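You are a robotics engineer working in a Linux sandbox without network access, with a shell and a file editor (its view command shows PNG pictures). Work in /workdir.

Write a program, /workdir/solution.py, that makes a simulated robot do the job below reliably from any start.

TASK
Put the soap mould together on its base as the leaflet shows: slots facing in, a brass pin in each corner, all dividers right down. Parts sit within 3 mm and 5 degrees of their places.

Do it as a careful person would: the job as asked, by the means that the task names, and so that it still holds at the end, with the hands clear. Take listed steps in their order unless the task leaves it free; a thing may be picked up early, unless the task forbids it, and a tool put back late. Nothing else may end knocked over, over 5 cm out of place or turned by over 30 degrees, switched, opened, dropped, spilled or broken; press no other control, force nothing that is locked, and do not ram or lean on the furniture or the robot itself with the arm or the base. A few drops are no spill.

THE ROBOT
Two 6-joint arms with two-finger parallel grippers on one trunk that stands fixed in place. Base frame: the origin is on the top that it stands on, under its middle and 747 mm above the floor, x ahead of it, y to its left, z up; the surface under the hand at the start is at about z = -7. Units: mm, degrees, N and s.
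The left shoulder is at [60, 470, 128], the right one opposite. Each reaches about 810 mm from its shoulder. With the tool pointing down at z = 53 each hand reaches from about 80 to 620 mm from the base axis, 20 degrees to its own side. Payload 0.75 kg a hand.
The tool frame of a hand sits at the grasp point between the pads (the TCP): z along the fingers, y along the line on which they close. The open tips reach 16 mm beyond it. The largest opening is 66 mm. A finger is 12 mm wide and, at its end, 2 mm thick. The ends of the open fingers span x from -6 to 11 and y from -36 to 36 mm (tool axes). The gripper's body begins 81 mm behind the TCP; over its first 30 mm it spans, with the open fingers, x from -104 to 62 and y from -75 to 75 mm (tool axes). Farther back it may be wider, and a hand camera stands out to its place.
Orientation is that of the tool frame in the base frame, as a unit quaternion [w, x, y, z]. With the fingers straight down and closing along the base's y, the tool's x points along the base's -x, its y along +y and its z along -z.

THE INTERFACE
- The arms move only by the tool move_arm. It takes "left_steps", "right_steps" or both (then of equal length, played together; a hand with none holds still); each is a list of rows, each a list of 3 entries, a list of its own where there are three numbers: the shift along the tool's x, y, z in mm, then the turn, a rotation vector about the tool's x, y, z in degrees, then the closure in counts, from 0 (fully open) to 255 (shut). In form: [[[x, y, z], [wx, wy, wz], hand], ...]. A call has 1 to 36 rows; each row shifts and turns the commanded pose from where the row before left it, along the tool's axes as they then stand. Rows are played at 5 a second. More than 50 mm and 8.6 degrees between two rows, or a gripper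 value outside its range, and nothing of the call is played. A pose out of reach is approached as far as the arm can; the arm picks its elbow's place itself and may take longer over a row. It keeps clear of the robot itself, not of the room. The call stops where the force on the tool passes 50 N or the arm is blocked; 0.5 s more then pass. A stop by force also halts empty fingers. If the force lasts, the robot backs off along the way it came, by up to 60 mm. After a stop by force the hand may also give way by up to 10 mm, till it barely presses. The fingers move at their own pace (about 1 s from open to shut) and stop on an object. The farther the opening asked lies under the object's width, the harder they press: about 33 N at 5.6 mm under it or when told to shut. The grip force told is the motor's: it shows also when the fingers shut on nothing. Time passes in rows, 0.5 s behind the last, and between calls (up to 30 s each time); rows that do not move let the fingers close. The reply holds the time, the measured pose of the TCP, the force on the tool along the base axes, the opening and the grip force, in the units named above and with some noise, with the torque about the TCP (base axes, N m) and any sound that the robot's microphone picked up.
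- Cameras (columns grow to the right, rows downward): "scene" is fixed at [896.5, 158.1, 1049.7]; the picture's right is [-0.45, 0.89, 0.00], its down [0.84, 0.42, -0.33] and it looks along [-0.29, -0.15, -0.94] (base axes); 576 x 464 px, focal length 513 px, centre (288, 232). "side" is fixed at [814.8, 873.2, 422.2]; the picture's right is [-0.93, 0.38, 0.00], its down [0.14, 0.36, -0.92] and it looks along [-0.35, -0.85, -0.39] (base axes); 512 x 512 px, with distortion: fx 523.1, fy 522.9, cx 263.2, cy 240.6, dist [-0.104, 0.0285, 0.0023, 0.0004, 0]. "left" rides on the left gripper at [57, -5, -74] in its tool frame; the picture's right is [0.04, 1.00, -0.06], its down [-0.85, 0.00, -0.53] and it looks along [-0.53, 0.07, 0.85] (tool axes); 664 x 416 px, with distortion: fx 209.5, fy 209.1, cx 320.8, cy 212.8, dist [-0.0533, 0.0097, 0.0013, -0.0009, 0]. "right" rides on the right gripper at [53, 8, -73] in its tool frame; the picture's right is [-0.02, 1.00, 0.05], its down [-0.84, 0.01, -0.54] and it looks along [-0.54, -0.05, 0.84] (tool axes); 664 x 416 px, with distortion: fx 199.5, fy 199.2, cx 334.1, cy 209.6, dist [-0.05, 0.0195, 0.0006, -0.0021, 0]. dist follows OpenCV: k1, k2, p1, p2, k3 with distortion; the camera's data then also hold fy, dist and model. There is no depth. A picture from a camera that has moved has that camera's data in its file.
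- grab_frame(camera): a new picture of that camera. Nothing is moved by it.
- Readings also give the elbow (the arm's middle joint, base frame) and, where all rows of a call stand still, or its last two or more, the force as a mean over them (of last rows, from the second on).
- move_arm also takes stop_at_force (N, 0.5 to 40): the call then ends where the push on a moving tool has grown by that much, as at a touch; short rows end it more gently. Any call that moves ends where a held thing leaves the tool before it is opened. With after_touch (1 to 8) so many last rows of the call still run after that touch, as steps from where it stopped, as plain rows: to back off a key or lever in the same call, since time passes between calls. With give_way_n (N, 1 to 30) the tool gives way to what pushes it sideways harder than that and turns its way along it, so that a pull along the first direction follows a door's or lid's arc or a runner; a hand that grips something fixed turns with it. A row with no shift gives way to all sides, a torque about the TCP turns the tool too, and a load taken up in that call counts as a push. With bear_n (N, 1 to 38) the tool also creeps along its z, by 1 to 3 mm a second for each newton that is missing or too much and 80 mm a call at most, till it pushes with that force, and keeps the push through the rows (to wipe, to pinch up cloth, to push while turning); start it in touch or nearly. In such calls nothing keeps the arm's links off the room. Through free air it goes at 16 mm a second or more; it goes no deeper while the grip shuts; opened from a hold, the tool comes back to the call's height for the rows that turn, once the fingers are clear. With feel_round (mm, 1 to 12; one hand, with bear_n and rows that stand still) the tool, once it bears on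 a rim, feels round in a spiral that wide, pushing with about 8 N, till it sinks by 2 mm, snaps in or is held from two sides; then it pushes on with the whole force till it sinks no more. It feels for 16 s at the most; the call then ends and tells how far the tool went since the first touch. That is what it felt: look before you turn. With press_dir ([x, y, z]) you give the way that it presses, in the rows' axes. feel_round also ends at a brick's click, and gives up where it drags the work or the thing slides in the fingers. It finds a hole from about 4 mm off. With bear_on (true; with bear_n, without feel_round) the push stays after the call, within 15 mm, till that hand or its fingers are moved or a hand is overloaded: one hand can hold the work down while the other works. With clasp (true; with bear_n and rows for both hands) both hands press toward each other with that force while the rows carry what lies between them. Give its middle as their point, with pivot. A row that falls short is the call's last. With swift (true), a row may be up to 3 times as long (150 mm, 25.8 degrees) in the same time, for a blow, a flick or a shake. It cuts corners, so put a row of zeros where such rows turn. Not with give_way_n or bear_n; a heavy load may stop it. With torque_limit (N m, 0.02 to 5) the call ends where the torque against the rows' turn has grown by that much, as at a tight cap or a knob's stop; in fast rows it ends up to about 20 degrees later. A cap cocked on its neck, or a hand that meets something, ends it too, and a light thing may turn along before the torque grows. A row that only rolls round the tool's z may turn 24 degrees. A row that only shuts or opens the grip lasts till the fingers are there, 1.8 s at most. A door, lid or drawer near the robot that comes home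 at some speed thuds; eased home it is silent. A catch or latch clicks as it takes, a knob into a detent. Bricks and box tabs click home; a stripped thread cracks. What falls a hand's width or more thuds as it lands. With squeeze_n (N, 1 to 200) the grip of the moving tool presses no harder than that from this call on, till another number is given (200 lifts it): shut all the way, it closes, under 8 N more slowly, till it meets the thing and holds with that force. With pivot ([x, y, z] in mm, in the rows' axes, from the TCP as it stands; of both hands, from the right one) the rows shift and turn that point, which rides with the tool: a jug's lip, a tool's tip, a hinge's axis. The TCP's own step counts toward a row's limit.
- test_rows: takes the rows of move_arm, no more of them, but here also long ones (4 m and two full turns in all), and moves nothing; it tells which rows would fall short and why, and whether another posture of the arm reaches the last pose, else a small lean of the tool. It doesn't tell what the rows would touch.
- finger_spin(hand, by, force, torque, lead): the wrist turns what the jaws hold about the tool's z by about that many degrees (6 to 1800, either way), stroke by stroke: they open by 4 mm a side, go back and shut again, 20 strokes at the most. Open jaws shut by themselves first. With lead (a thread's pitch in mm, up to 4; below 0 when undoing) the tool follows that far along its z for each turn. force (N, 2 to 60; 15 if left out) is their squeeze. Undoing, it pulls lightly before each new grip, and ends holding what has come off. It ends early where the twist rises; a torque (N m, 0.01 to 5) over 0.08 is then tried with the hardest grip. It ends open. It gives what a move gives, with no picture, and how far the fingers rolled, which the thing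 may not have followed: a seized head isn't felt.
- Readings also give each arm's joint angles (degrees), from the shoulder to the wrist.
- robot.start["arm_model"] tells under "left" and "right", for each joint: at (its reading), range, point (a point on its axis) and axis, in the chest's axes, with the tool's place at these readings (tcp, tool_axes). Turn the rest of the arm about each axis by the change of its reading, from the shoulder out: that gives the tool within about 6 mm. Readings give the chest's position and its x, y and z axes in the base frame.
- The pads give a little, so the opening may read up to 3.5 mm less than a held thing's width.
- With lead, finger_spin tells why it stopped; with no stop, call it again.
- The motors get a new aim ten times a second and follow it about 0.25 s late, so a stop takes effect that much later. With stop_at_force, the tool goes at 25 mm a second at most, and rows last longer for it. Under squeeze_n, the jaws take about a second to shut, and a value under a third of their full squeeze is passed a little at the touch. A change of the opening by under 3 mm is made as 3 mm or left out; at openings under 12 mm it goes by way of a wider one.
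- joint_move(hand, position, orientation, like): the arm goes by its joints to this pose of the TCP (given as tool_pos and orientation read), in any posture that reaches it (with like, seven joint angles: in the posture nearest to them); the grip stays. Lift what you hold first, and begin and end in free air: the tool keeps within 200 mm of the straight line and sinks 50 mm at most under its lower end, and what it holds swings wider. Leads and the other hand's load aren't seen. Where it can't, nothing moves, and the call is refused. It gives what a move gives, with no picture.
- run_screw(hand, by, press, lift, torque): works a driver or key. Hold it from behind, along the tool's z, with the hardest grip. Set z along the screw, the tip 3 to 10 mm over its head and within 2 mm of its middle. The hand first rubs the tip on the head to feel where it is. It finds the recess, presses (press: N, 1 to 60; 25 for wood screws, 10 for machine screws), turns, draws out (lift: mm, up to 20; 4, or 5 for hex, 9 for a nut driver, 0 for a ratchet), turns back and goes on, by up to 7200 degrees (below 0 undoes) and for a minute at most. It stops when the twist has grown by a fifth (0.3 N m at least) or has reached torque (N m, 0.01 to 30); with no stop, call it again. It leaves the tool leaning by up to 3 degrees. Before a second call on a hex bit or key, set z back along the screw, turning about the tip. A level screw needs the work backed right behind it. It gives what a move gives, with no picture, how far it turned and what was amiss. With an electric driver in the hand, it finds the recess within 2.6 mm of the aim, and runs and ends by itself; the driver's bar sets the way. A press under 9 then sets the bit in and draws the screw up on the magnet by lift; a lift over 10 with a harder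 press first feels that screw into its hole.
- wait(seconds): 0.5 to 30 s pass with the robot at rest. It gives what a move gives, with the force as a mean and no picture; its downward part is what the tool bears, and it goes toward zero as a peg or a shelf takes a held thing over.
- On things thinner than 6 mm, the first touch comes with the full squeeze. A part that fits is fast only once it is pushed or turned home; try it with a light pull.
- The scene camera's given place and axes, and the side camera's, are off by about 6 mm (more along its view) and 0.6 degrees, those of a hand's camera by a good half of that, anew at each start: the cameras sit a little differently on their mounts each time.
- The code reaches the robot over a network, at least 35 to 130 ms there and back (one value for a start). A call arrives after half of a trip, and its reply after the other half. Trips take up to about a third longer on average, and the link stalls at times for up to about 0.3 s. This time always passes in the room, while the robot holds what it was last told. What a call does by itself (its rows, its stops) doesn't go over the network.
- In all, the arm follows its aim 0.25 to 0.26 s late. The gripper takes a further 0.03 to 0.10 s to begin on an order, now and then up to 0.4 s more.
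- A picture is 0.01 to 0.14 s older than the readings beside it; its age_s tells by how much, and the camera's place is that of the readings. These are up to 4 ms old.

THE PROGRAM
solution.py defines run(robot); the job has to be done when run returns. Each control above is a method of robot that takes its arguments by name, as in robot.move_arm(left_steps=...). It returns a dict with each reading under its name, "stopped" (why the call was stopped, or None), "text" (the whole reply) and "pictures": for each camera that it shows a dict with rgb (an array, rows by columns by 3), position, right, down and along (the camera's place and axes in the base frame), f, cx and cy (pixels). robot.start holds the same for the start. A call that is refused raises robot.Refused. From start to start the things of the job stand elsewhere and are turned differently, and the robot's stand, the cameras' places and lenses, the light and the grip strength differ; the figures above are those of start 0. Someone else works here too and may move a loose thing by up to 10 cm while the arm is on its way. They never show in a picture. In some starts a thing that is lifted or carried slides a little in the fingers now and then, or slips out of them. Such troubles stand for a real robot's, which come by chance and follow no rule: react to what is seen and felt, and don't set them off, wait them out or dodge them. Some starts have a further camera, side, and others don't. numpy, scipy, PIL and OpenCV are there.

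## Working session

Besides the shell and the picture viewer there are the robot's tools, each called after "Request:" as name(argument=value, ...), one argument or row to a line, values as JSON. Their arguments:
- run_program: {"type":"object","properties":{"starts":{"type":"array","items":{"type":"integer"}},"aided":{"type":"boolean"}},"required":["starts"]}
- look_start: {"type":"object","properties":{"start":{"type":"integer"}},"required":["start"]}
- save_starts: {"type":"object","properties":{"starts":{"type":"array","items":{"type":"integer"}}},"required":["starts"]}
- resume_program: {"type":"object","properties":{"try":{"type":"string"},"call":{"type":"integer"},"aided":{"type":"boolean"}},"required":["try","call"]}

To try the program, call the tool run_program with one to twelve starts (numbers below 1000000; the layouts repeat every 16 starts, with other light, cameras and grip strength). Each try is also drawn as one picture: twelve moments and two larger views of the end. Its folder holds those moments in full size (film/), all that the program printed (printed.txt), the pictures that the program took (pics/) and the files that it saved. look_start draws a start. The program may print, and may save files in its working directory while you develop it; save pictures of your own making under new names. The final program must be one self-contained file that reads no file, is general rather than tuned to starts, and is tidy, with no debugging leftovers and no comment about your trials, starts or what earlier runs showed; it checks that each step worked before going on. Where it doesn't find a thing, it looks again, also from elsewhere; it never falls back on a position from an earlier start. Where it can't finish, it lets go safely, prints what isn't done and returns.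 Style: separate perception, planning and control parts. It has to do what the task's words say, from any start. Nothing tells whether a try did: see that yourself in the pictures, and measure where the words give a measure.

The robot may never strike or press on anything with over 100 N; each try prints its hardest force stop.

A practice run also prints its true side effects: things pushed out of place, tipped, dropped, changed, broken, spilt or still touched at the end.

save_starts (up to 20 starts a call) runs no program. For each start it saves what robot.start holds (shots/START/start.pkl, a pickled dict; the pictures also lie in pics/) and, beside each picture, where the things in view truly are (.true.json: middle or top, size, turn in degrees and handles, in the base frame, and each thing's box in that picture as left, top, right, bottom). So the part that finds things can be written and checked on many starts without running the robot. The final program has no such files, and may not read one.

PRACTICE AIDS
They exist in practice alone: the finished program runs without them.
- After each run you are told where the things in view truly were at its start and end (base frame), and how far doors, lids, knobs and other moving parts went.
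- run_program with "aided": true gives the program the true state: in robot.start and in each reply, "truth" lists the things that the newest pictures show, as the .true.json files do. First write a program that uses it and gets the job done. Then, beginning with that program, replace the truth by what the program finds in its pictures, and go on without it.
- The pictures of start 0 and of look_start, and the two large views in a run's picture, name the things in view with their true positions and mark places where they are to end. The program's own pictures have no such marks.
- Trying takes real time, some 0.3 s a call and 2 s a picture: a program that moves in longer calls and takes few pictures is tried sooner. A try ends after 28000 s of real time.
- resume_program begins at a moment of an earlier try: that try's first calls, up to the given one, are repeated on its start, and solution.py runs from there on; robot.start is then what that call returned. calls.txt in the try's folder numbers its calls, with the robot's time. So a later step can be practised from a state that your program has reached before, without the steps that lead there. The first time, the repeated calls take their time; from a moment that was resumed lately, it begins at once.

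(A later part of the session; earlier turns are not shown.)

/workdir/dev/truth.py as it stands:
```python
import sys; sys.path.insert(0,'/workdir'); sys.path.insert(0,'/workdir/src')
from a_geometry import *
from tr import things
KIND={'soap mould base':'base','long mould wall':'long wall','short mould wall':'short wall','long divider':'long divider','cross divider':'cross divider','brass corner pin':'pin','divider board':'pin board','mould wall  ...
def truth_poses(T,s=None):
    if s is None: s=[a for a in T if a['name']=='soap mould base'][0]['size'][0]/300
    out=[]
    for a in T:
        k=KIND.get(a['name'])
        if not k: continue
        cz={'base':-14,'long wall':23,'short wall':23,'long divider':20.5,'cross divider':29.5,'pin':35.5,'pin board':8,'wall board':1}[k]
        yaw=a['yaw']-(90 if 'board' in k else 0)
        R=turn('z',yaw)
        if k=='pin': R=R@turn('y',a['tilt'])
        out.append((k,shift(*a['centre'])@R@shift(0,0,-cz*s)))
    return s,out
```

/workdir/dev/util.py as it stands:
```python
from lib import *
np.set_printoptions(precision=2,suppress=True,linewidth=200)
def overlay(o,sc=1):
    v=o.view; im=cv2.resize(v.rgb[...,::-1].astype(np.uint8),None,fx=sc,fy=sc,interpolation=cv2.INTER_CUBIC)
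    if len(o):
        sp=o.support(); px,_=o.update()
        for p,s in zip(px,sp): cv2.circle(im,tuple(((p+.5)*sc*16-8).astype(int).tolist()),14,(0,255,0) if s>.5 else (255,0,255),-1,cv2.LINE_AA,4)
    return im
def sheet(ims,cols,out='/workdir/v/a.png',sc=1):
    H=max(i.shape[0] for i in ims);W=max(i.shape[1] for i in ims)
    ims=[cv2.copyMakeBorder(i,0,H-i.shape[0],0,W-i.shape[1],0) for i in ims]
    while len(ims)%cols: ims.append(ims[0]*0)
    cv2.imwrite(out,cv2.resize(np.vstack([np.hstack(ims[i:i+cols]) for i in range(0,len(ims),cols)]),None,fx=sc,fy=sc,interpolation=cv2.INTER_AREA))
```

```bash
cd /workdir && cat src/d_calibration.py src/e_finding.py
```

```text
# ======================================================================================================
# Perception: calibrating the arms and the cameras on the things themselves
# ======================================================================================================

JOINT_SPREAD = np.array([1.2, 1.2, 1.2, 2.5, 1.5, 2.5])
MOUNT_SPREAD = np.array([2.5, 2.5, 3.5, 0.25, 0.25, 0.25])
FIXED_CAMERA_SPREAD = np.array([5.0, 5.0, 9.0, 0.5, 0.5, 0.5])


def whitening(covariance, floor):
    return np.linalg.cholesky(np.linalg.inv(covariance + np.diag(np.repeat(floor, 3) ** 2))).T


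def mount_from_fingers(arm, views):
    """Where the hand's camera sits, going by the fingertips in its pictures, and how sure that is."""
    camera = Node('camera', arm.given_mount)
    freedom = Freedom(camera, MOUNT_SPREAD)
    bare = [copy.copy(view) for view in views]
    for view in bare:
        view.camera, view.blind = camera, np.zeros_like(view.blind)
    hands = [Node('fingers', np.eye(4), fingertip_shape(view.width)) for view in bare]
    for widths in ((8, 6, 4), (3, 2, 1.5, 1)):
        outlines = [Outline(view, [hand], spacing=3) for view, hand in zip(bare, hands)]
        for outline in outlines:
            outline.restrict(outline.points[:, 2] > -25)
        covariance = refine(outlines, [freedom], widths)
    return freedom.twist, whitening(covariance, (0.4, 0.1))


def sightings(view, world, doubt):
    """The poses of the base and the boards as one camera sees them, each with its weight."""
    bodies = world.bodies
    camera = Freedom(view.camera, np.repeat(doubt, 3))
    search([Outline(view, bodies)], camera, reach=min(36, 10 + 10 * doubt[1]))
    refine([Outline(view, bodies)], [camera], (3, 2, 1.5))
    outline = Outline(view, bodies, spacing=3)
    shown = [body for body in world.stands if outline.of(body).sum() > 50]
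    freedoms = [Freedom(body, np.repeat((8, 3), 3), body.pose) for body in shown]
    found = []
    if shown:
        covariance = refine([outline], freedoms)
        support = outline.support()
        for k, (body, freedom) in enumerate(zip(shown, freedoms)):
            if support[outline.of(body)].mean() > 0.4:
                block = covariance[6 * k:6 * k + 6, 6 * k:6 * k + 6]
                found.append((view, body, inverse(view.camera.pose) @ body.pose, whitening(4 * block, (0.4, 0.1))))
            freedom.set(np.zeros(6))
    return found


class Calibration:
    """The joints' offsets, the cameras' true places, the table's height and the size of the parts."""

    def __init__(self, world, arms, fixed_views, hand_views):
        self.world, self.arms, self.fixed_views, self.hand_views = world, arms, fixed_views, hand_views
        self.given = np.array([arm.given_mount for arm in arms] + [view.camera.pose for view in fixed_views])
        priors = [mount_from_fingers(arm, [view for view in hand_views if view.arm is arm]) for arm in arms]
        priors += [(np.zeros(6), np.diag(1 / FIXED_CAMERA_SPREAD))] * len(fixed_views)
        self.expected, self.trust = (np.array(a) for a in zip(*priors))
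        places = [(*body.pose[:2, 3], heading(body.pose)) for body in world.stands]
        self.values = np.r_[np.zeros(12), self.expected.ravel(), np.ravel(places), world.table, 100 * world.scale]

    def unpack(self, values):
        offsets, cameras, places, (table, percent) = np.split(values, [12, 12 + self.expected.size, -2])
        x, y, yaw = places.reshape(-1, 3).T
        tops = table + np.array([THICKNESS[body.kind] for body in self.world.stands]) * percent / 100
        return offsets.reshape(2, 6), cameras.reshape(-1, 6), shift(x, y, tops) @ turn('z', yaw), table, percent / 100

    def adopt(self):
        offsets, twists, poses, self.world.table, scale = self.unpack(self.values)
        cameras = self.given @ from_twist(twists)
        self.world.resize(scale)
        for body, pose in zip(self.world.stands, poses):
            body.pose = pose
        for arm, offset, mount in zip(self.arms, offsets, cameras):
            arm.calibrate(offset, mount)
        for view, pose in zip(self.fixed_views, cameras[2:]):
            view.camera.pose = pose
        for view in self.hand_views:
            view.place()

    def solve(self, found):
        """Fits all values to the sightings; gives each sighting's misfit."""
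        views, bodies, seen, weights = zip(*found)
        seen, weights = np.array(seen), np.array(weights)
        body_of = [self.world.stands.index(body) for body in bodies]
        camera_of = np.array([(self.arms + self.fixed_views).index(view.arm or view) for view in views])
        readings = np.array([getattr(view, 'reading', np.zeros(6)) for view in views])

        def residuals(values):
            offsets, twists, poses, _, scale = self.unpack(values)
            cameras = (self.given @ from_twist(twists))[camera_of]
            for k, arm in enumerate(self.arms):
                mine = camera_of == k
                cameras[mine] = arm.linkage.tool(readings[mine] + offsets[k]) @ cameras[mine]
            measured = cameras @ frame(seen[:, :3, :3], seen[:, :3, 3] * scale / self.world.scale)
            misfit = np.einsum('nij,nj->ni', weights, to_twist(inverse(measured) @ poses[body_of]))
            size = (misfit ** 2).sum(1, keepdims=True) / 16 + 1e-9
            return np.vstack([misfit * np.sqrt(np.log1p(size) / size), offsets / JOINT_SPREAD,
                              np.einsum('nij,nj->ni', self.trust, twists - self.expected)]).ravel()

        result = least_squares(residuals, self.values, x_scale='jac', ftol=1e-4, max_nfev=40)
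        self.values = result.x
        return length(result.fun.reshape(-1, 6)[:len(found)])

    def run(self):
        """Calibrates; tells whether enough pictures of each hand agree with the outcome."""
        self.adopt()
        for doubt in ((10, 3), (4, 1), (1.5, 0.4)):
            found = [s for view in self.fixed_views for s in sightings(view, self.world, (2, 0.2))]
            found += [s for view in self.hand_views for s in sightings(view, self.world, doubt)]
            if not found:
                return False
            misfit = self.solve(found)
            self.adopt()
        agreeing = {sighting[0] for sighting, size in zip(found, misfit) if size < 5}
        return all(sum(view.arm is arm and view in agreeing for view in self.hand_views) >= 5 for arm in self.arms)

# ======================================================================================================
# Perception: finding things of unknown place
# ======================================================================================================

WORKSPACE = np.array([(60.0, -760.0), (860.0, 760.0)])
TONE_SPREAD = {WOOD: (0.35, 0.25, 0.35), WHITE: (0.35, 0.22, 0.22), BLUE: (0.55, 0.35, 0.3)}


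@dataclass
class Posture:
    """How a kind of thing may rest: its poses over a level spot, and the plain face that then shows."""

    kind: str
    poses: np.ndarray
    face: np.ndarray
    material: int

    def probes(self):
        """Points just inside the face's edges, points just outside, and the edge that each is on."""
        inside, outside = [], []
        for a, b, c in zip(self.face, np.roll(self.face, -1, 0), np.roll(self.face, -2, 0)):
            count = int(np.clip(length(b - a) / 14, 2, 12))
            points = a + np.outer(np.arange(count) + 0.5, b - a) / count
            points = points[np.abs(points[:, 0]) > (26 if self.kind == CROSS_DIVIDER else -1)]
            inside.append(points + unit(c - b) * min(4, length(c - b) / 2))
            outside.append(points - unit(c - b) * 4)
        return np.vstack(inside + outside), np.repeat(np.arange(4), [len(points) for points in inside])


def postures(kind, scale):
    """The usual posture of a kind first, then the one it falls into."""
    def rectangle(x, y, z):
        return np.array([(-x, -y, z), (x, -y, z), (x, y, z), (-x, y, z)]) * scale

    both_ways = turn('z', [0, 180])
    if kind in THICKNESS:
        x, y, z, material = {BASE: (112.5, 65.5, LINER_TOP, WHITE), WALL_BOARD: (135, 115, 0, BLUE),
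                             PIN_BOARD: (125, 95, 0, BLUE)}[kind]
        poses = shift(z=THICKNESS[kind] * scale) @ both_ways[:1 + (kind == PIN_BOARD)]
        return [Posture(kind, poses, rectangle(x, y, z + THICKNESS[kind]), material)]
    x, y, z = SLABS[kind]
    material = WOOD if kind in WALLS else WHITE
    flat = shift(z=y * scale) @ both_ways @ turn('x', 90) @ shift(z=-z / 2 * scale)
    return [Posture(kind, both_ways[:1], rectangle(x, y, z), material),
            Posture(kind, flat, rectangle(x, z / 2, 2 * y), material)]


class Scan:
    """A picture together with what the known bodies hide and explain in it."""

    def __init__(self, view, bodies):
        self.view = view
        grid = np.mgrid[1:view.size[1]:3, 1:view.size[0]:3][::-1].transpose(1, 2, 0)
        depth, _, material, _ = cast(bodies, view.eye, view.rays(grid.reshape(-1, 2)))
        self.depth, material = (cv2.resize(np.float32(a).reshape(grid.shape[:2]), view.size.tolist(),
                                           interpolation=cv2.INTER_NEAREST) for a in (depth.clip(0, 9e3), material))
        near_wood, near_pin = (cv2.dilate(np.float32(material == m), np.ones((7, 7))) for m in (WOOD, BRASS))
        self.yellow = (palette_in(view, bodies)[TABLE, 0, 2] - view.tone[..., 2] - 0.25 * near_wood) * (1 - near_pin)

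    def at(self, image, points):
        """An image's values at these points, and what this picture's word counts for there."""
        pixels, distance = self.view.project(points), length(points - self.view.eye)
        shown = self.view.sees(pixels) & (lookup(self.depth, pixels) > distance - 6)
        return lookup(image, pixels), shown * np.minimum(1, 1.3 * self.view.focal[0] / distance) ** 2


def looks_like(tones, material):
    return np.exp(-((((tones - tone(PALETTE[material, 0])) / TONE_SPREAD[material]) ** 2).sum(-1) / 4) ** 2)


def face_merit(scans, posture, spots):
    """For each spot, how much the pictures look like the face's colour within an edge all round."""
    probes, edge = posture.probes()
    points = apply(spots, probes)
    total, seen = np.zeros((2, len(spots), len(edge)))
    for scan in scans:
        (inside, outside), (weight, _) = (np.split(a, 2, 1) for a in scan.at(scan.view.tone, points))
        step = length(inside - outside) if posture.material != WHITE else (inside - outside)[..., 0]
        total += weight * looks_like(inside, posture.material) * np.clip(step / 0.25, 0, 1) ** 2
        seen += weight
    merit = total / np.maximum(seen, 0.15)
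    weakest = np.minimum(merit[:, edge == 0].mean(1), merit[:, edge == 2].mean(1))
    overall = total.sum(1) / np.maximum(seen, 0.15).sum(1)
    return (overall + weakest) / 2 if posture.kind in SLABS else overall


def face_edges(scan, posture, level):
    """The straight edges, laid on a level, that have the face's colour on their left."""
    ends = scan.view.on_level(scan.view.segments, level).reshape(-1, 2, 3)
    ends = ends[((ends[..., :2] > WORKSPACE[0]) & (ends[..., :2] < WORKSPACE[1])).all((1, 2))]
    ends = np.vstack([ends, ends[:, ::-1]])
    tones, weight = scan.at(scan.view.tone, ends.mean(1) + 2.5 * np.cross(UP, unit(ends[:, 1] - ends[:, 0])))
    worth = looks_like(tones, posture.material) * np.sqrt(weight) * np.minimum(length(ends[:, 1] - ends[:, 0]), 50)
    return ends[np.argsort(-worth)[:min(100, np.sum(worth > 8))]]


def face_spots(scans, posture, level, count):
    """The likeliest spots for a face, grown from the straight edges in the pictures."""
    rng = np.random.default_rng(0)
    ends = np.vstack([face_edges(scan, posture, level + posture.face[0, 2]) for scan in scans])
    x, y, _ = (ends[:, 1] - ends[:, 0]).T
    spots = []
    for k in range(1 if posture.kind in SLABS else 2):
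        for share in (0, 0.5, 1):
            anchor = posture.face[k] + share * (posture.face[k + 1] - posture.face[k])
            spots.append(move(ends[:, 0] + share * (ends[:, 1] - ends[:, 0]))
                         @ turn('z', np.degrees(np.arctan2(y, x)) - 90 * k) @ move(-anchor))
    spots = np.concatenate(spots)
    if not len(spots):
        return []
    spots = spots[distinct(spots, face_merit(scans, posture, spots), 5 * count + 10, 8)]
    for spread in ((30, 2, 1.5), (12, 3, 1.5), (5, 1.2, 0.8), (2, 0.6, 0.4)):
        x, y, yaw = (rng.normal(size=(50, 3)) * spread * (rng.random((50, 3)) < 0.6) * (np.arange(50) > 0)[:, None]).T
        trials = spots[:, None] @ shift(x, y) @ turn('z', yaw)
        merit = face_merit(scans, posture, trials.reshape(-1, 4, 4)).reshape(len(spots), -1)
        spots = trials[np.arange(len(spots)), merit.argmax(1)]
    return [(merit[k].max(), spots[k]) for k in distinct(spots, merit.max(1), count, 12)]


def distinct(spots, merit, count, gap):
    """The indices of the best spots that do not lie on one another."""
    merit, chosen = merit.copy(), []
    while len(chosen) < count and merit.max() >= 0:
        chosen.append(merit.argmax())
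        relative = inverse(spots[chosen[-1]]) @ spots
        near = (np.abs(relative[:, :2, 3]) < (4 * gap, gap)).all(1)
        merit[near & (np.abs(wrap(heading(relative), 180)) < gap)] = -1
    return chosen


def rough_scale(views, table):
    """The size of the parts, going by the base's white liner."""
    scales, scans = np.arange(0.9, 1.11, 0.025), [Scan(view, []) for view in views]
    merits = [sum(merit for merit, _ in face_spots(scans, postures(BASE, k)[0], table, 1)) for k in scales]
    return scales[np.argmax(merits)]


def leaflet_pose(scan, table):
    """The likeliest pose for the leaflet and its merit, going by the two rows of four drawings on it."""
    rng = np.random.default_rng(0)
    x, y = combinations(np.arange(4) * 100 - 157, (65, 198))
    inked, blank = [(-25, 0), (25, 0), (0, -16), (0, 14)], [(-28, -44), (0, -50), (28, -50), (-22, 50)]
    probes = np.c_[x, y][:, None] + (inked + blank)
    probes = apply(turn('x', LEAFLET_SLOPE), np.c_[probes.reshape(-1, 2), np.zeros(64)])
    ink = cv2.blur(cv2.morphologyEx(scan.view.tone[..., 0], cv2.MORPH_OPEN, np.ones((5, 5))), (5, 5))

    def drawn(poses):
        light, weight = (a.reshape(-1, 8, 2, 4) for a in scan.at(ink, apply(poses, probes)))
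        darker = np.median(light[:, :, 1], (1, 2))[:, None, None, None] - light
        likely = np.stack([np.clip(darker[:, :, 0] / 0.25, 0, 1), np.exp(-(darker[:, :, 1] / 0.15) ** 2)], 2)
        return np.where(weight > 0, likely, 0.55).mean(3).prod(2).mean(1)

    x, y, yaw = combinations(np.arange(100, 500, 10), np.arange(-550, 550, 16), np.arange(30, 150, 6))
    trials = shift(x, y, table) @ turn('z', yaw)
    for spread in (8, 4, 2, 0):
        merit = in_batches(drawn, trials, 2000)
        best = trials[np.argsort(-merit)[:40]]
        x, y, yaw = rng.normal(size=(3, 2000)) * spread
        trials = np.repeat(best, 50, 0) @ shift(x, y) @ turn('z', yaw / 3)
    return merit.max(), best[0]


def pin_poses(scans, world, count):
    """The likeliest poses for pins: a yellow blob in all pictures, with a yellow streak from it."""
    grid = np.stack(np.meshgrid(*(np.arange(a, b, 4.0) for a, b in WORKSPACE.T), [0.0], indexing='ij'), -1)[:, :, 0]
    levels = world.table + world.scale * np.array([9, 21, 33, 45, 57, 69, 78, 87])
    total, seen = np.zeros((2, len(levels)) + grid.shape[:2], np.float32)
    for scan, (k, level) in itertools.product(scans, enumerate(levels)):
        yellow, weight = scan.at(scan.yellow, grid + level * UP)
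        core = cv2.morphologyEx(yellow.clip(0), cv2.MORPH_OPEN, np.ones((3, 3)))
        blob = cv2.blur(cv2.morphologyEx(core, cv2.MORPH_TOPHAT, np.ones((9, 9))), (3, 3))
        total[k] += weight * np.tanh(blob / 0.35) ** 2
        seen[k] += weight
    merit, poses = total / (seen + 0.4), []
    for _ in range(count):
        k, i, j = np.unravel_index(merit.argmax(), merit.shape)
        merit[max(k - 2, 0):k + 3, max(i - 4, 0):i + 5, max(j - 4, 0):j + 5] = 0
        poses.append(pin_near(scans, world, grid[i, j] + levels[k] * UP))
    return poses


def pin_near(scans, world, head):
    """The merit and the pose of the likeliest pin with its head near a point."""
    rng = np.random.default_rng(0)
    heads, axes = np.tile(head, (600, 1)), unit(rng.normal(size=(600, 3)))
    behind = np.array([-4, 0, 4, 14, 22, 30, 38, 46, 56]) * world.scale
    across = np.where(behind < 5, [[-14], [-5], [5], [14]], [[-7], [-0.5], [0.5], [7]]) * world.scale
    for spread in (4.0, 3.0, 3.0, 2.0, 1.0, 0.5):
        line = heads[:, None] - behind[:, None] * axes[:, None]
        total, seen = np.zeros((2,) + line.shape[:2])
        for scan in scans:
            side = unit(np.cross(axes, heads - scan.view.eye))
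            yellow, weight = scan.at(scan.yellow, line[:, None] + across[..., None] * side[:, None, None])
            ridge = yellow[:, 1:3].min(1) - np.maximum(yellow[:, ::3].max(1), -0.4 * (behind > 5))
            total += weight[:, 1:3].min(1) * np.tanh(np.maximum(ridge, 0) / 0.3) ** 2
            seen += weight[:, 1:3].min(1)
        merit = ((total + 0.08) / (seen + 0.3)).mean(1) * (line[:, -1, 2] > world.table - 2)
        best = np.repeat(np.argsort(-merit * (heads[:, 2] > world.table + 5))[:15], 20)
        jitter = rng.normal(size=(2, 300, 3)) * spread * (np.arange(300) > 0)[:, None]
        heads, axes = heads[best] + jitter[0], unit(axes[best] + jitter[1] / 35)
    return merit.max(), move(heads[0]) @ align(UP, axes[0]) @ shift(z=-HEAD_MIDDLE * world.scale)


def exposure(view, points, bodies):
    """The share of these points that a camera has in free sight."""
    depth = cast(bodies, view.eye, unit(points - view.eye))[0]
    return np.mean(view.sees(view.project(points)) & (depth > length(points - view.eye) - 4))


def best_views(views, bodies, body, count):
    """The views that show most of a body."""
    points = apply(body.pose, body.shape.edge_points[0][::12])
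    sizes = [exposure(view, points, bodies) * view.focal[0] / length(body.centre - view.eye) for view in views]
    return [views[k] for k in np.argsort(sizes)[::-1][:count] if sizes[k] > 0.05]


def edge_support(outlines, body):
    """A body's edge points in its own frame, and how well the pictures show each."""
    points = np.vstack([o.points[o.of(body)] for o in outlines] + [np.zeros((0, 3))])
    return apply(inverse(body.pose), points), np.concatenate([o.support()[o.of(body)] for o in outlines] + [[]])


def evidence(outlines, body):
    """How well the pictures bear out a body's edges, from 0 to 1; its weakest stretch counts extra."""
    points, support = edge_support(outlines, body)
    if len(support) < 8:
        return 0.0
    stretches = np.array_split(support[np.argsort(points[:, 2 if body.kind == PIN else 0])], 5)
    return 0.6 * support.mean() + 0.4 * min(stretch.mean() for stretch in stretches)


def standing(outlines, wall):
    """The evidence that a wall's top is still there, which is full where little of it is in sight."""
    points, support = edge_support(outlines, wall)
    return np.r_[support[points[:, 2] > 35], np.ones(15)].mean()


def relocate(draw, freedom, jumps):
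    """Fits a body anew from each of several starts, and leaves it where the evidence is clearly best."""
    body = freedom.node
    home = best = body.local
    most = evidence(draw(), body) + 0.1
    for jump in jumps:
        freedom.restart(home @ freedom.offset @ from_twist(jump) @ inverse(freedom.offset))
        search(draw(), freedom)
        outlines = draw()
        refine(outlines, [freedom])
        merit = evidence(outlines, body) * min(1, sum(map(len, outlines)) / 40)
        if merit > most:
            best, most = body.local, merit
    freedom.restart(best)


def leaning(body, spread):
    """The freedom of an upright pin, which stands in a hole and can only lean; None for anything else."""
    if body.kind == PIN and angle_between(body.pose[:3, 2], UP) < 10:
        return Freedom(body, (0.5, 0.5, 0.4, spread, spread, 0.01), body.pose)
    return None


def examine(views, bodies, body, freedom=None):
    """Fits a body to the pictures and gives the evidence for it."""
    views, bodies = best_views(views, bodies, body, 5), bodies + [body]
    tilt = 0.1 if body.kind in THICKNESS else 5
    spread = (4, 4, 1.5, tilt, tilt if body.kind == PIN else tilt / 5, 2)
    freedom = freedom or leaning(body, 2.5) or Freedom(body, spread)
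    for widths in ((3, 2), (1.5, 1.0, 0.8)):
        outlines = [Outline(view, bodies, [body], spacing=2.5) for view in views]
        refine(outlines, [freedom], widths)
    return evidence(outlines, body)


def slot_side(views, bodies, wall):
    """How much more the wall's +y side shows dark slots than its other side does."""
    scale = wall.shape.high[2] / WALL_TOP
    x, k = combinations(SLOTS if wall.kind == LONG_WALL else [0], range(5))
    spots = np.c_[x, np.array([(8.3, 16), (8.3, 24), (8.3, 32), (8.3, 38), (6.2, 46.3)])[k]] * scale
    total, seen = np.zeros((2, 2))
    for view, (side, sign) in itertools.product(views, enumerate((1, -1))):
        points = apply(wall.pose, spots * (1, sign, 1) + np.outer((-9, 9, -1.5, 0, 1.5), (1, 0, 0))[:, None])
        pixels, sight = view.project(points), (points - view.eye).reshape(-1, 3)
        free = (cast(bodies, view.eye, unit(sight))[0] > length(sight) - 0.3).reshape(5, -1)
        weight = (free & view.sees(pixels)).all(0) * np.minimum(length(pixels[1] - pixels[0]) / 18, 1) ** 2
        light = lookup(view.tone, pixels)[..., 0]
        total[side] += weight @ np.tanh((light[:2].min(0) - light[2:].min(0)) / 0.25).clip(0)
        seen[side] += weight.sum()
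    return -np.diff((total + 0.3) / (seen + 1))[0]


def plausible(body, world):
    """Whether a body rests on something, and not where another one or the table is known to be."""
    points = apply(body.pose, body.shape.edge_points[0][::5])
    lowest = points[:, 2].min() - world.table
    below, rests = points[points[:, 2] < points[:, 2].min() + 5] - 7 * UP, lowest < 9
    for other in world.bodies:
        gaps, drops = (other.shape.distance(apply(inverse(other.pose), p)) for p in (points, below))
        same_sort = (other.kind in THICKNESS) == (body.kind in THICKNESS)
        if np.mean(gaps < -4) > (0.5 if body.kind == PIN else 0.1) or (same_sort and np.mean(gaps < 2.5) > 0.3):
            return False
        rests |= drops.min() < 2.5
    return rests and lowest > -7 and (body.kind in THICKNESS or world.outside(body.centre) < 130)


def guesses(kind, scans, world, thorough):
    """Poses in which the pictures seem to show a thing of a kind, each with its merit."""
    if kind == PIN:
        holes = [board.pose @ move(spot * world.scale) for board in world.of_kind(PIN_BOARD) for spot in PIN_STOCK]
        holes += [seat.pose for seat in world.free_seats(PIN) if seat.tries]
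        return [(1, pose) for pose in holes] + pin_poses(scans, world, 14)
    levels = [0] if kind in THICKNESS else [0, THICKNESS[PIN_BOARD], THICKNESS[BASE] + LINER_TOP]
    return [(merit, spot @ pose) for posture in postures(kind, world.scale)[:1 + thorough] for level in levels
            for merit, spot in face_spots(scans, posture, world.table + level * world.scale, 12)
            for pose in posture.poses]


def find(kinds, views, world, thorough=True):
    """Adds the missing things of these kinds to the world, the most evident first.

    Only a thorough search takes in things that have fallen over or are poorly seen.
    """
    if not any(map(world.missing, kinds)):
        return
    scans = [Scan(view, world.bodies) for view in views]
    rivals = [Node(kind, pose, world.shapes[kind]) for kind in filter(world.missing, kinds)
              for merit, pose in guesses(kind, scans, world, thorough) if merit > 0.12]
    scores = {body: examine(views, world.bodies, body) for body in rivals if plausible(body, world)}
    for body in sorted(scores, key=scores.get, reverse=True):
        needed = (0.25 if body.kind in THICKNESS else 0.33 if body.kind in WALLS else 0.42) if thorough else 0.55
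        if world.missing(body.kind) and scores[body] > needed - 0.1 and plausible(body, world):
            shifted = [Node(body.kind, body.pose @ shift(x), body.shape)
                       for x in ((0, -12, 12, -24, 24) if body.kind in SLABS else [0])]
            score, body = max(((examine(views, world.bodies, each), each) for each in shifted), key=lambda s: s[0])
            if score > needed and plausible(body, world):
                backward = body.kind in WALLS and slot_side(views, world.bodies + [body], body) < 0
                world.add(body.kind, body.pose @ turn('z', 180 * backward))
```

```bash
cd /workdir && ls runs/026_start38/pics | head -12; ls runs/026_start42/pics | head -8; cat mont.py; grep -v ' \. aim' runs/026_start42/log.txt | head -70 | cut -c1-330
```

```text
000_left.json
000_left.png
000_right.json
000_right.png
000_scene.json
000_scene.png
000_side.json
000_side.png
005_scene.json
005_scene.png
006_scene.json
006_scene.png
000_left.json
000_left.png
000_right.json
000_right.png
000_scene.json
000_scene.png
000_side.json
000_side.png
import sys,cv2,numpy as np
out=sys.argv[1]; cols=int(sys.argv[2]); sc=float(sys.argv[3]); fs=sys.argv[4:]
ims=[]
for f in fs:
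    im=cv2.imread(f); im=cv2.resize(im,None,fx=sc,fy=sc,interpolation=cv2.INTER_CUBIC if sc>1 else cv2.INTER_AREA)
    cv2.putText(im,'/'.join(f.split('/')[-3:]).replace('/pics',''),(5,15),0,0.45,(0,255,255),1); ims.append(im)
H=max(i.shape[0] for i in ims);W=max(i.shape[1] for i in ims)
ims=[cv2.copyMakeBorder(i,0,H-i.shape[0],0,W-i.shape[1],0) for i in ims]
while len(ims)%cols: ims.append(ims[0]*0)
cv2.imwrite(out,np.vstack([np.hstack(ims[i:i+cols]) for i in range(0,len(ims),cols)]))
   0     0 SURVEY
  50   136  FIND_MISSING 
  50   136  o001 missing ['long wall']
  50   136   known: bb(501,-176,16;0) wb(406,-381,3;0) pb(522,111,16;0) ll(207,-60,129;0) sw(400,-405,30;0) sw(412,-361,30;0) cd(471,110,37;0) cd(428,109,37;1) cd(513,111,36;0) ld(388,-449,28;0) cd(554,108,36;6) lw(376,-493,30;0) pp(613,89,42;1) pp(567,143,36;39) pp(612,137,41;1) pp(614,42,42;1)
  52   170 TAKE_STOCK
  54   172  FOLLOW_STANDS 
  54   172    moved ev 0.47 0.58 0.64
  64   203  FIND_MISSING 
  64   203  o002 missing []
  64   203   known: bb(501,-176,16;0) wb(406,-381,3;0) pb(522,111,16;0) sw(400,-405,30;0) sw(412,-361,30;0) cd(471,110,37;0) cd(428,109,37;0) cd(513,111,36;0) ld(388,-449,28;0) cd(554,108,37;7) lw(376,-493,30;0) pp(613,89,41;0) pp(566,139,35;38) pp(612,136,42;1) pp(614,42,42;0) ll(208,-60,129;0) lw(385,-481,54;1)
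  64   203 MAKE_READY
  64   203  BEST_POSE
  64   203    home [501.2 -176.0 27.4]/69/0 target [501.2 -176.0 27.4]/69/0 [16.7 16.7]
  64   203   base [501.2 -176.0 27.4]/69/0
  64   203 FETCH long wall
  64   203  PICK cost 0.0
  64   203   PICK right long wall@[385.1 -481.4 54.0] g(pad[0.0 0.0 29.4] z[0.0 0.0 -1.0] x[-1.0 0.0 -0.0] w15.2)
  67   225    o003 ev 0.16 0.65 d [-1.6 -9.0 0.0 0.6 -0.2 0.4] r 1
  67   225    TROUBLE the long wall is not seen where it should be
  69   230 TAKE_STOCK
  72   234  FOLLOW_STANDS 
  72   234    moved ev 0.46 0.66 0.63
  78   254  FIND_MISSING 
  78   254  o004 missing []
  78   254   known: bb(501,-176,16;0) wb(406,-381,3;0) pb(522,111,16;0) sw(400,-405,30;0) sw(412,-361,30;0) cd(471,110,37;0) cd(428,109,37;0) cd(513,111,36;0) ld(388,-449,28;0) cd(554,108,37;7) lw(375,-493,30;1) pp(613,89,41;0) pp(566,139,35;38) pp(612,136,42;1) pp(614,42,42;0) ll(208,-60,129;0) lw(339,-539,26;19)
  78   254 FETCH long wall
  78   254  PICK cost 0.0
  78   254   PICK right long wall@[375.2 -492.6 30.0] g(pad[0.0 0.0 29.4] z[0.0 0.0 -1.0] x[-1.0 0.0 -0.0] w15.2)
  80   271    o005 ev 0.69 0.62 d [0.6 0.2 -0.2 -0.2 0.6 0.0] r 1
  82   273    o006 ev 0.68 0.55 d [-0.2 0.2 -0.1 -0.0 0.2 -0.1] r 2
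  84   276    TAKE long wall@[375.6 -492.2 29.7] g(pad[0.0 0.0 29.4] z[0.0 0.0 -1.0] x[-1.0 0.0 -0.0] w15.2)
  85   278      width 14.20 inhand [0.2 0.0 -1.1 0.0 0.2 0.0]
  87   280    o007 ev 0.40 0.56 d [-0.6 -0.1 0.9 0.4 -0.4 -0.1] r 2
  87   280 DELIVER right
  87   280  INSERT right seat(long wall 0,74)
  88   288   POST_WATCHER right seat(long wall 0,74)
  89   293     dist [138, 252] q [40.4 29.0 75.6 -0.1 75.0 151.0]
  91   293   o008 ev 0.78 0.75 d [-0.0 0.1 0.0 -0.3 0.1 0.0] r 1 1 rel [-0.1 -1.5 19.7 0.2 0.1 -0.0]
  91   293   ENTER [0.0 0.0] 1
  94   295    o009 ev 0.76 0.75 d [-0.1 -0.1 0.1 0.2 -0.1 -0.0] r 1 1 rel [0.2 -1.0 11.6 0.1 0.2 -0.1]
  98   299    o010 ev 0.84 0.72 d [0.0 0.0 -0.1 0.1 0.1 -0.0] r 1 1 rel [0.2 -0.1 -0.1 0.2 -0.0 0.0]
  98   299   WORK_DOWN
  99   300   PRESS_HOME
 100   304    press -4.00 moved [0.0 0.0 0.0]
 102   304    o011 ev 0.84 0.71 d [-0.0 -0.0 -0.0 -0.2 0.0 0.0] r 1 1 rel [0.2 -0.2 -0.2 -0.0 -0.1 0.0]
 106   308   o012 ev 0.79 0.74 d [0.0 0.2 0.0 -0.1 0.0 -0.1] r 1 1 rel [0.3 -0.1 -0.2 -0.2 -0.0 -0.0]
 107   314 FETCH long wall
 107   314  PICK cost 0.4
 107   314   PICK right long wall@[338.8 -539.2 26.1] g(pad[0.0 0.0 29.4] z[0.2 0.0 -1.0] x[1.0 -0.0 0.2] w15.2)
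 109   321    o013 ev 0.16 0.35 d [1.6 5.5 -0.0 -0.7 0.1 -0.0] r 1
 109   321    TROUBLE the long wall is not seen where it should be
 111   325 TAKE_STOCK
 114   330  FOLLOW_STANDS 
 114   330    moved wall board@[389.2 -448.1 2.9] ev 0.46 0.79 0.63
 120   355  FIND_MISSING 
 120   355  o014 missing []
 120   355   known: bb(501,-176,16;0) wb(389,-448,3;0) pb(522,111,16;0) sw(400,-405,30;1) sw(412,-361,30;1) cd(471,110,37;0) cd(428,109,37;0) cd(513,111,36;0) ld(388,-449,28;0) cd(554,108,37;7) lw(436,-151,50;0) pp(613,89,41;0) pp(566,139,35;38) pp(612,136,42;1) pp(614,42,42;0) lw(341,-530,30;1) ll(208,-60,129;0)
 120   355 FETCH long wall
 120   355  PICK cost 0.0
 120   355   PICK right long wall@[340.6 -529.6 30.4] g(pad[0.0 0.0 29.4] z[0.2 0.0 -1.0] x[1.0 -0.0 0.2] w15.2)
 122   363    o015 ev 0.51 0.88 d [0.3 0.2 -0.1 0.0 0.0 -0.1] r 2
 126   367    o016 ev 0.49 0.83 d [-0.1 0.1 -0.0 -0.0 -0.0 0.0] r 2
 128   370    TAKE long wall@[340.8 -529.3 30.3] g(pad[0.0 0.0 29.4] z[0.2 0.0 -1.0] x[1.0 -0.0 0.2] w15.2)
 129   372      width 14.50 inhand [-0.1 -0.0 -1.6 0.0 -0.2 -0.0]
 131   374    o017 ev 0.24 0.33 d [-0.7 -0.2 0.7 -0.1 0.0 -0.3] r 2
 131   374 DELIVER right
 131   374  INSERT right seat(long wall 0,-74)
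 133   383   POST_WATCHER right seat(long wall 0,-74)
 135   391     dist [142, 251] q [25.1 42.5 52.3 7.3 77.7 135.1]
 137   391   o018 ev 0.28 0.69 d [4.0 0.1 -0.0 -0.6 0.1 -0.0] r 1 1 rel [4.0 -1.9 22.9 -0.6 -0.1 -0.1]
```

```bash
cd /workdir && python mont.py v/a.png 2 1.4 runs/026_start38/pics/005_scene.png runs/026_start42/pics/00[3-6]_scene.png 2>&1 | tail -1; ls runs/026_start42/pics | grep scene.png | head -5
```

```text
000_scene.png
004_scene.png
005_scene.png
067_scene.png
072_scene.png
```

View /workdir/v/a.png

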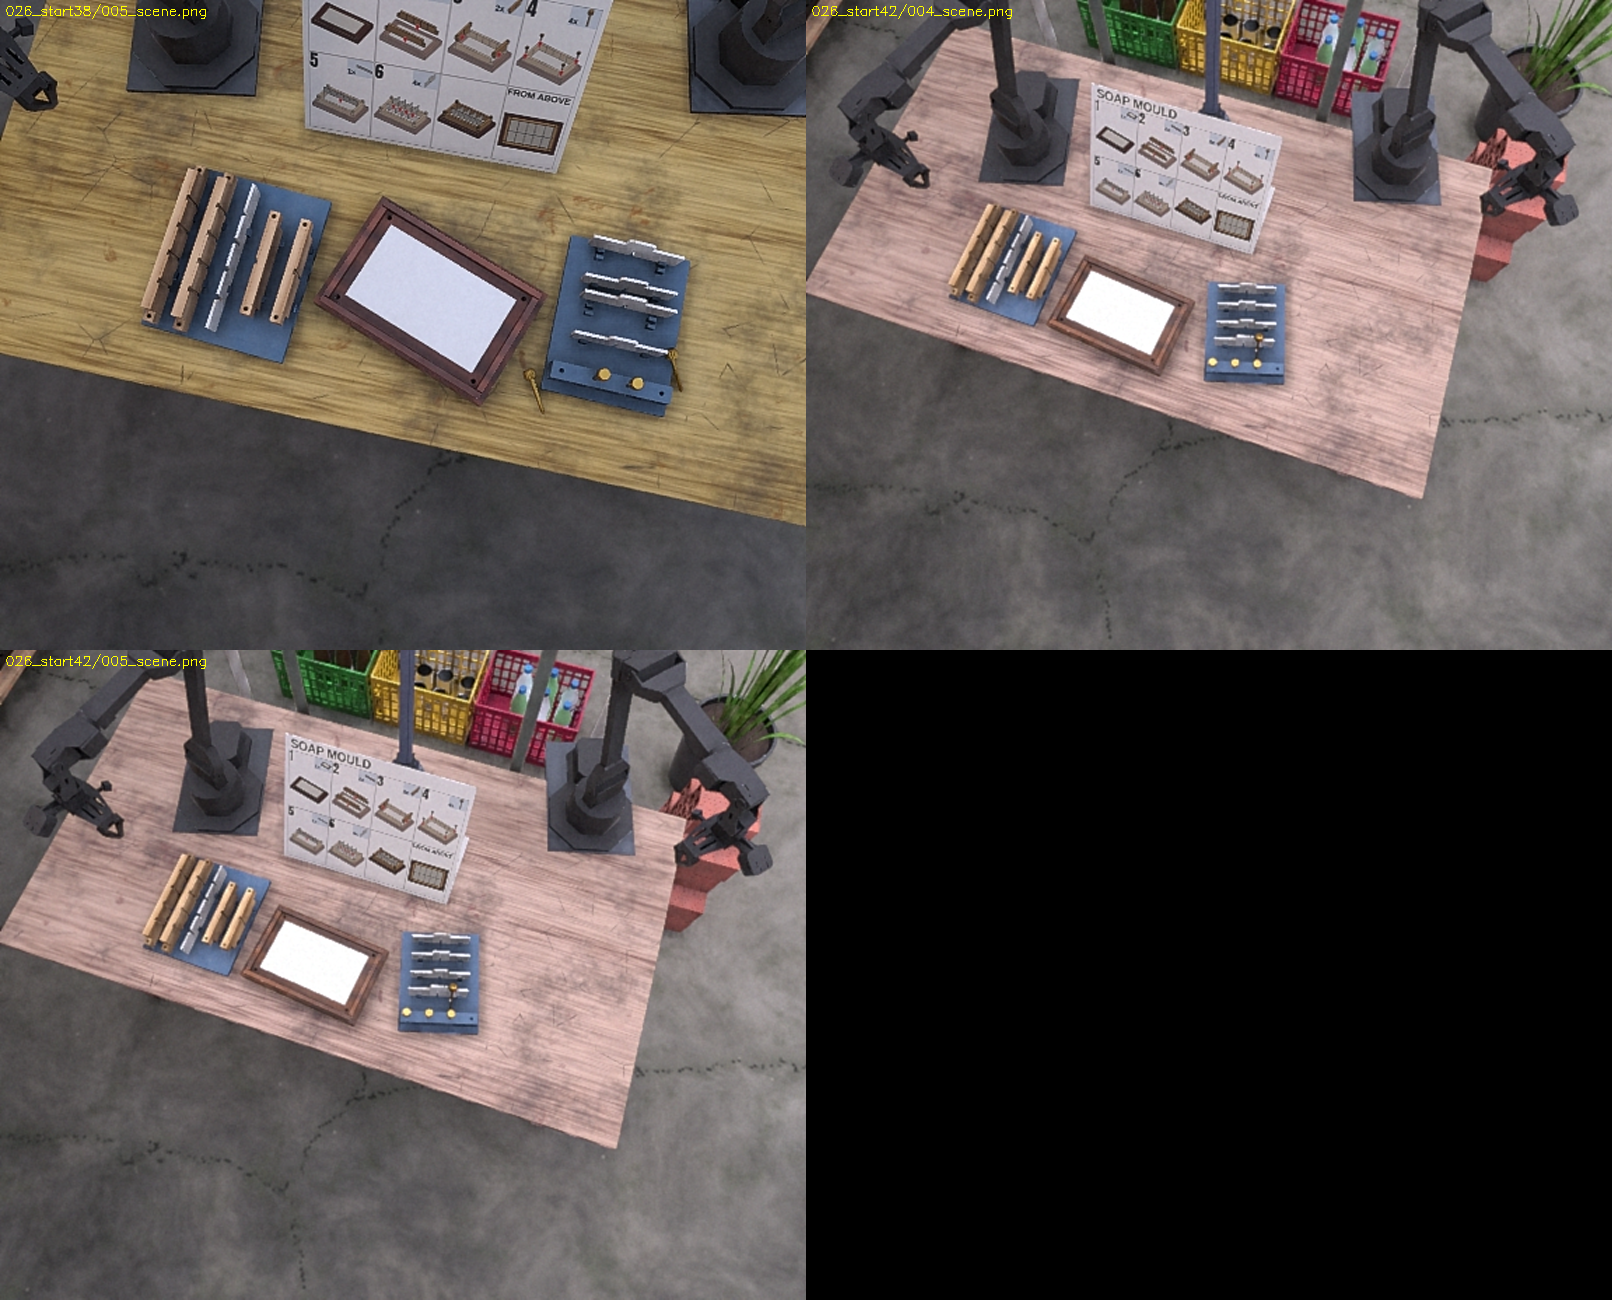

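```bash
cd /workdir && ls shots | tr '\n' ' '; ls runs | tr '\n' ' '; echo; ls dev | tr '\n' ' '; cat tr.py; cat dev/sv.py; cat dev/snap.py; cat runs/026_start38/pics/005_scene.json; du -sh runs; df -h . | tail -1
```

```text
0 1 10 11 12 13 15 16 17 18 19 2 20 21 22 23 24 25 26 27 28 29 3 30 31 32 33 34 35 36 37 38 39 4 40 41 42 43 44 45 47 48 49 5 50 51 52 53 54 55 7 8 9 002_start3 003_start0 004_start0 005_start0 008_start0 008_start15 008_start3 009_start3 009_start30 009_start4 009_start9 010_start3 010_start4 010_start9 011_start3 012_start3 013_start3 013_start9 014_start16 014_start17 014_start18 014_start20 014_start21 014_start22 014_start23 014_start24 014_start25 014_start26 014_start28 014_start30 015_start16 015_start18 015_start20 015_start23 016_start16 016_start17 016_start18 016_start19 016_start20 016_start21 016_start23 016_start25 016_start26 016_start27 017_start20 018_start20 019_start20 020_start18 020_start19 020_start22 020_start24 020_start25 020_start26 020_start27 020_start29 020_start31 020_start36 021_start19 021_start24 021_start27 021_start29 022_start16 022_start17 022_start18 022_start20 022_start21 022_start22 022_start24 022_start25 022_start26 022_start27 022_start28 022_start30 023_start16 023_start17 023_start18 023_start20 023_start21 023_start22 023_start25 023_start26 024_start17 025_start33 025_start35 025_start39 025_start40 025_start43 025_start44 025_start47 025_start62 026_start32 026_start34 026_start37 026_start38 026_start41 026_start42 026_start45 026_start59 
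__pycache__ colstats.py fitctl.py fitctl2.py fitfinger.py fitgeo.py fitgeo2.py fitkin.py kin.py lib.py ortho.py ov.py pincases.py plot.py pshapes.py resume.txt snap.py st_div.py st_enter.py sum.sh sv.py t1.py t2.py t_cal.py t_cand.py t_clip.py t_ctl.py t_dry.py t_end.py t_fall.py t_find.py t_fric.py t_fric2.py t_fric3.py t_leaf.py t_leaf2.py t_loop.py t_mask.py t_mem.py t_parts.py t_pin.py t_pinpick.py t_pinreach.py t_pinshow.py t_reach.py t_seated.py t_show.py t_st.py t_stands.py t_top.py t_walls.py trace_body.py truth.py util.py z_ctl.py z_probe.py z_survey.py z_trace.py zoom.py import json,glob,sys,pickle
def things(s):
    out=[]
    for c in ['scene','side','left','right']:
        try: t=json.load(open(f'shots/{s}/pics/000_{c}.true.json'))['things']
        except: continue
        for a in t:
            if not any(a['name']==b['name'] and a.get('centre')==b.get('centre') for b in out): out.append(a)
    return out
if __name__=='__main__':
  for s in sys.argv[1:]:
    d=pickle.load(open(f'shots/{s}/start.pkl','rb'))
    print('==',s,d['left_tool_pos'],d['right_tool_pos'],list(d['pictures']),d['pictures']['scene']['position'],d['pictures']['scene']['f'])
    for a in sorted(things(s),key=lambda a:a['name']):
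        print(a['name'][:11],*[int(v) for v in a['centre']],'|',*[int(v) for v in a['size']],'|',int(a['yaw']),a['tilt'],end=' ; ')
    print()
from util import *
import lib,pickle,time,sys,os,types
from truth import truth_poses,things
STARTS=[16,17,18,20,21,22,23,25,26,28,30]
def load(st,fresh=False):
    D=pickle.load(open(f'/workdir/runs/014_start{st}/survey.pkl','rb')); robot=types.SimpleNamespace(start=D['start'])
    arms=[Arm(robot,s) for s in('left','right')]; w=World(); p=D['scene']; fv=[View(p,Node('c',camera_pose(p)))]; hv=[]
    for side,p,q,wd,_ in D['hand']:
        a=arms[side=='right']; a.reading,a.width=q,wd; hv.append(HandView(p,a))
    f=f'/workdir/v/cal{st}.pkl'
    if fresh or not os.path.exists(f):
        w.resize(rough_scale(fv,w.table))
        for k in THICKNESS: find(k,1,fv,w)
        c=Calibration(w,arms,fv,hv); ok=c.run(); s,B=truth_poses(things(st)); print(st,ok,c.values[:12],c.values[-2:],round(100*s,2),(w.base.pose-[P for k,P in B if k=='base'][0])[:3,3])
        pickle.dump((w.table,w.scale,[(b.kind,b.pose) for b in w.bodies],[(a.offsets,a.mount) for a in arms],fv[0].camera.pose),open(f,'wb')); w=World()
    w.table,s,bs,cal,fv[0].camera.pose=pickle.load(open(f,'rb')); w.resize(s)
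    for k,P in bs: w.add(k,P)
    for a,c in zip(arms,cal): a.calibrate(*c); a.reading=a.linkage.joints(parked(a))-a.offsets; a.width=66; a.calibrate(*c)
    for v in hv: v.place()
    return w,arms,fv,hv
if __name__=='__main__':
    for st in map(int,sys.argv[1:]): load(st,True)
# load snapshots offline: from snap import *; job,arms,anchors,subject,a,k,calls=restore(path)
import sys,pickle,glob,json,os; sys.path.insert(0,'/workdir/dev')
import lib; from lib import *
np.set_printoptions(precision=1,suppress=True,linewidth=250,floatmode='fixed')
sys._classes=vars(lib)
class U(pickle.Unpickler):
    def persistent_load(s,i): return None
def restore(name):
    o=U(open(name,'rb')).load(); job=o[0] if isinstance(o,tuple) else o; job.world.resize(job.world.scale)
    for a in job.arms: a.tool.shape=hand_shape(round(a.width)); a.__dict__.setdefault('tries',0)
    for b in job.world.bodies: b.__dict__.setdefault('given_up',[])
    return o
_idx={}
def picture(run,call,cam=None):
    """the picture that call number `call` (1-based) took"""
    if run not in _idx:
        grabs=[int(l.split()[0]) for l in open(run+'/calls.txt') if 'grab_frame' in l]
        fs=sorted([f for f in glob.glob(run+'/pics/*.png') if not os.path.basename(f).startswith('000_')],key=lambda f:int(os.path.basename(f).split('_')[0]))
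        _idx[run]=dict(zip(grabs[len(grabs)-len(fs):],fs))
    f=_idx[run][call]; d=json.load(open(f[:-4]+'.json')); d['rgb']=cv2.imread(f)[...,::-1].copy(); assert cam is None or cam in f,(f,cam); return d
def replay(run,n):
    job,arms,anchors,subject,a,k,calls=o=restore(f'{run}/s{n:03d}.pkl'); q=iter(range(calls+1,calls+9))
    job.eyes.picture=lambda cam:picture(run,next(q),cam)
    return o
def draw(o,sc=2):
    v=o.view; im=cv2.resize(v.rgb[...,::-1].astype(np.uint8),None,fx=sc,fy=sc,interpolation=cv2.INTER_CUBIC)
    if len(o):
        sp=o.support(); px,_=o.update()
        for p,s in zip(px,sp): cv2.circle(im,tuple(((p+.5)*sc*16-8).astype(int).tolist()),16,(0,255,0) if s>.5 else (255,0,255),-1,cv2.LINE_AA,4)
    return im
def around(im,c,r,sc): 
    im=cv2.copyMakeBorder(im,r*sc,r*sc,r*sc,r*sc,0); x,y=np.clip((np.asarray(c)*sc).astype(int),0,np.array(im.shape[1::-1])-2*r*sc); return im[y:y+2*r*sc,x:x+2*r*sc].copy()
def sheet(ims,cols,out='/workdir/v/a.png'):
    ims=list(ims)
    while len(ims)%cols: ims.append(ims[0]*0)
    cv2.imwrite(out,np.vstack([np.hstack(ims[i:i+cols]) for i in range(0,len(ims),cols)]))
def looks(pattern,runs='016'):
    """(run, n) of the looks that follow log lines matching the pattern"""
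    import re
    for run in sorted(glob.glob(f'/workdir/runs/{runs}_start*')):
        on=False
        for l in open(run+'/log.txt'):
            m=re.search(r' o(\d\d\d) ev',l)
            if m and on: yield run,int(m[1])
            elif not m and '. aim' not in l: on=bool(re.search(pattern,l))
def pic(f): d=json.load(open(f[:-4]+'.json')); d['rgb']=cv2.imread(f)[...,::-1].copy(); return d
def jobs(run): return sorted(glob.glob(f'{run}/job*.pkl'),key=lambda p:int(p.split('job')[-1][:-4]))
def scenes(run): return sorted([f for f in glob.glob(run+'/pics/*scene.png') if '/000_' not in f],key=lambda f:int(os.path.basename(f).split('_')[0]))
{"position": [723.2, -85.6, 1059.6], "right": [-0.049, 0.9988, 0.0], "down": [0.9849, 0.0484, -0.1664], "along": [-0.1662, -0.0082, -0.9861], "f": 488.7, "cx": 288.0, "cy": 232.0, "age_s": 0.062}7.9G	runs
/dev/vda        252G  9.8G   72G  12% /
```

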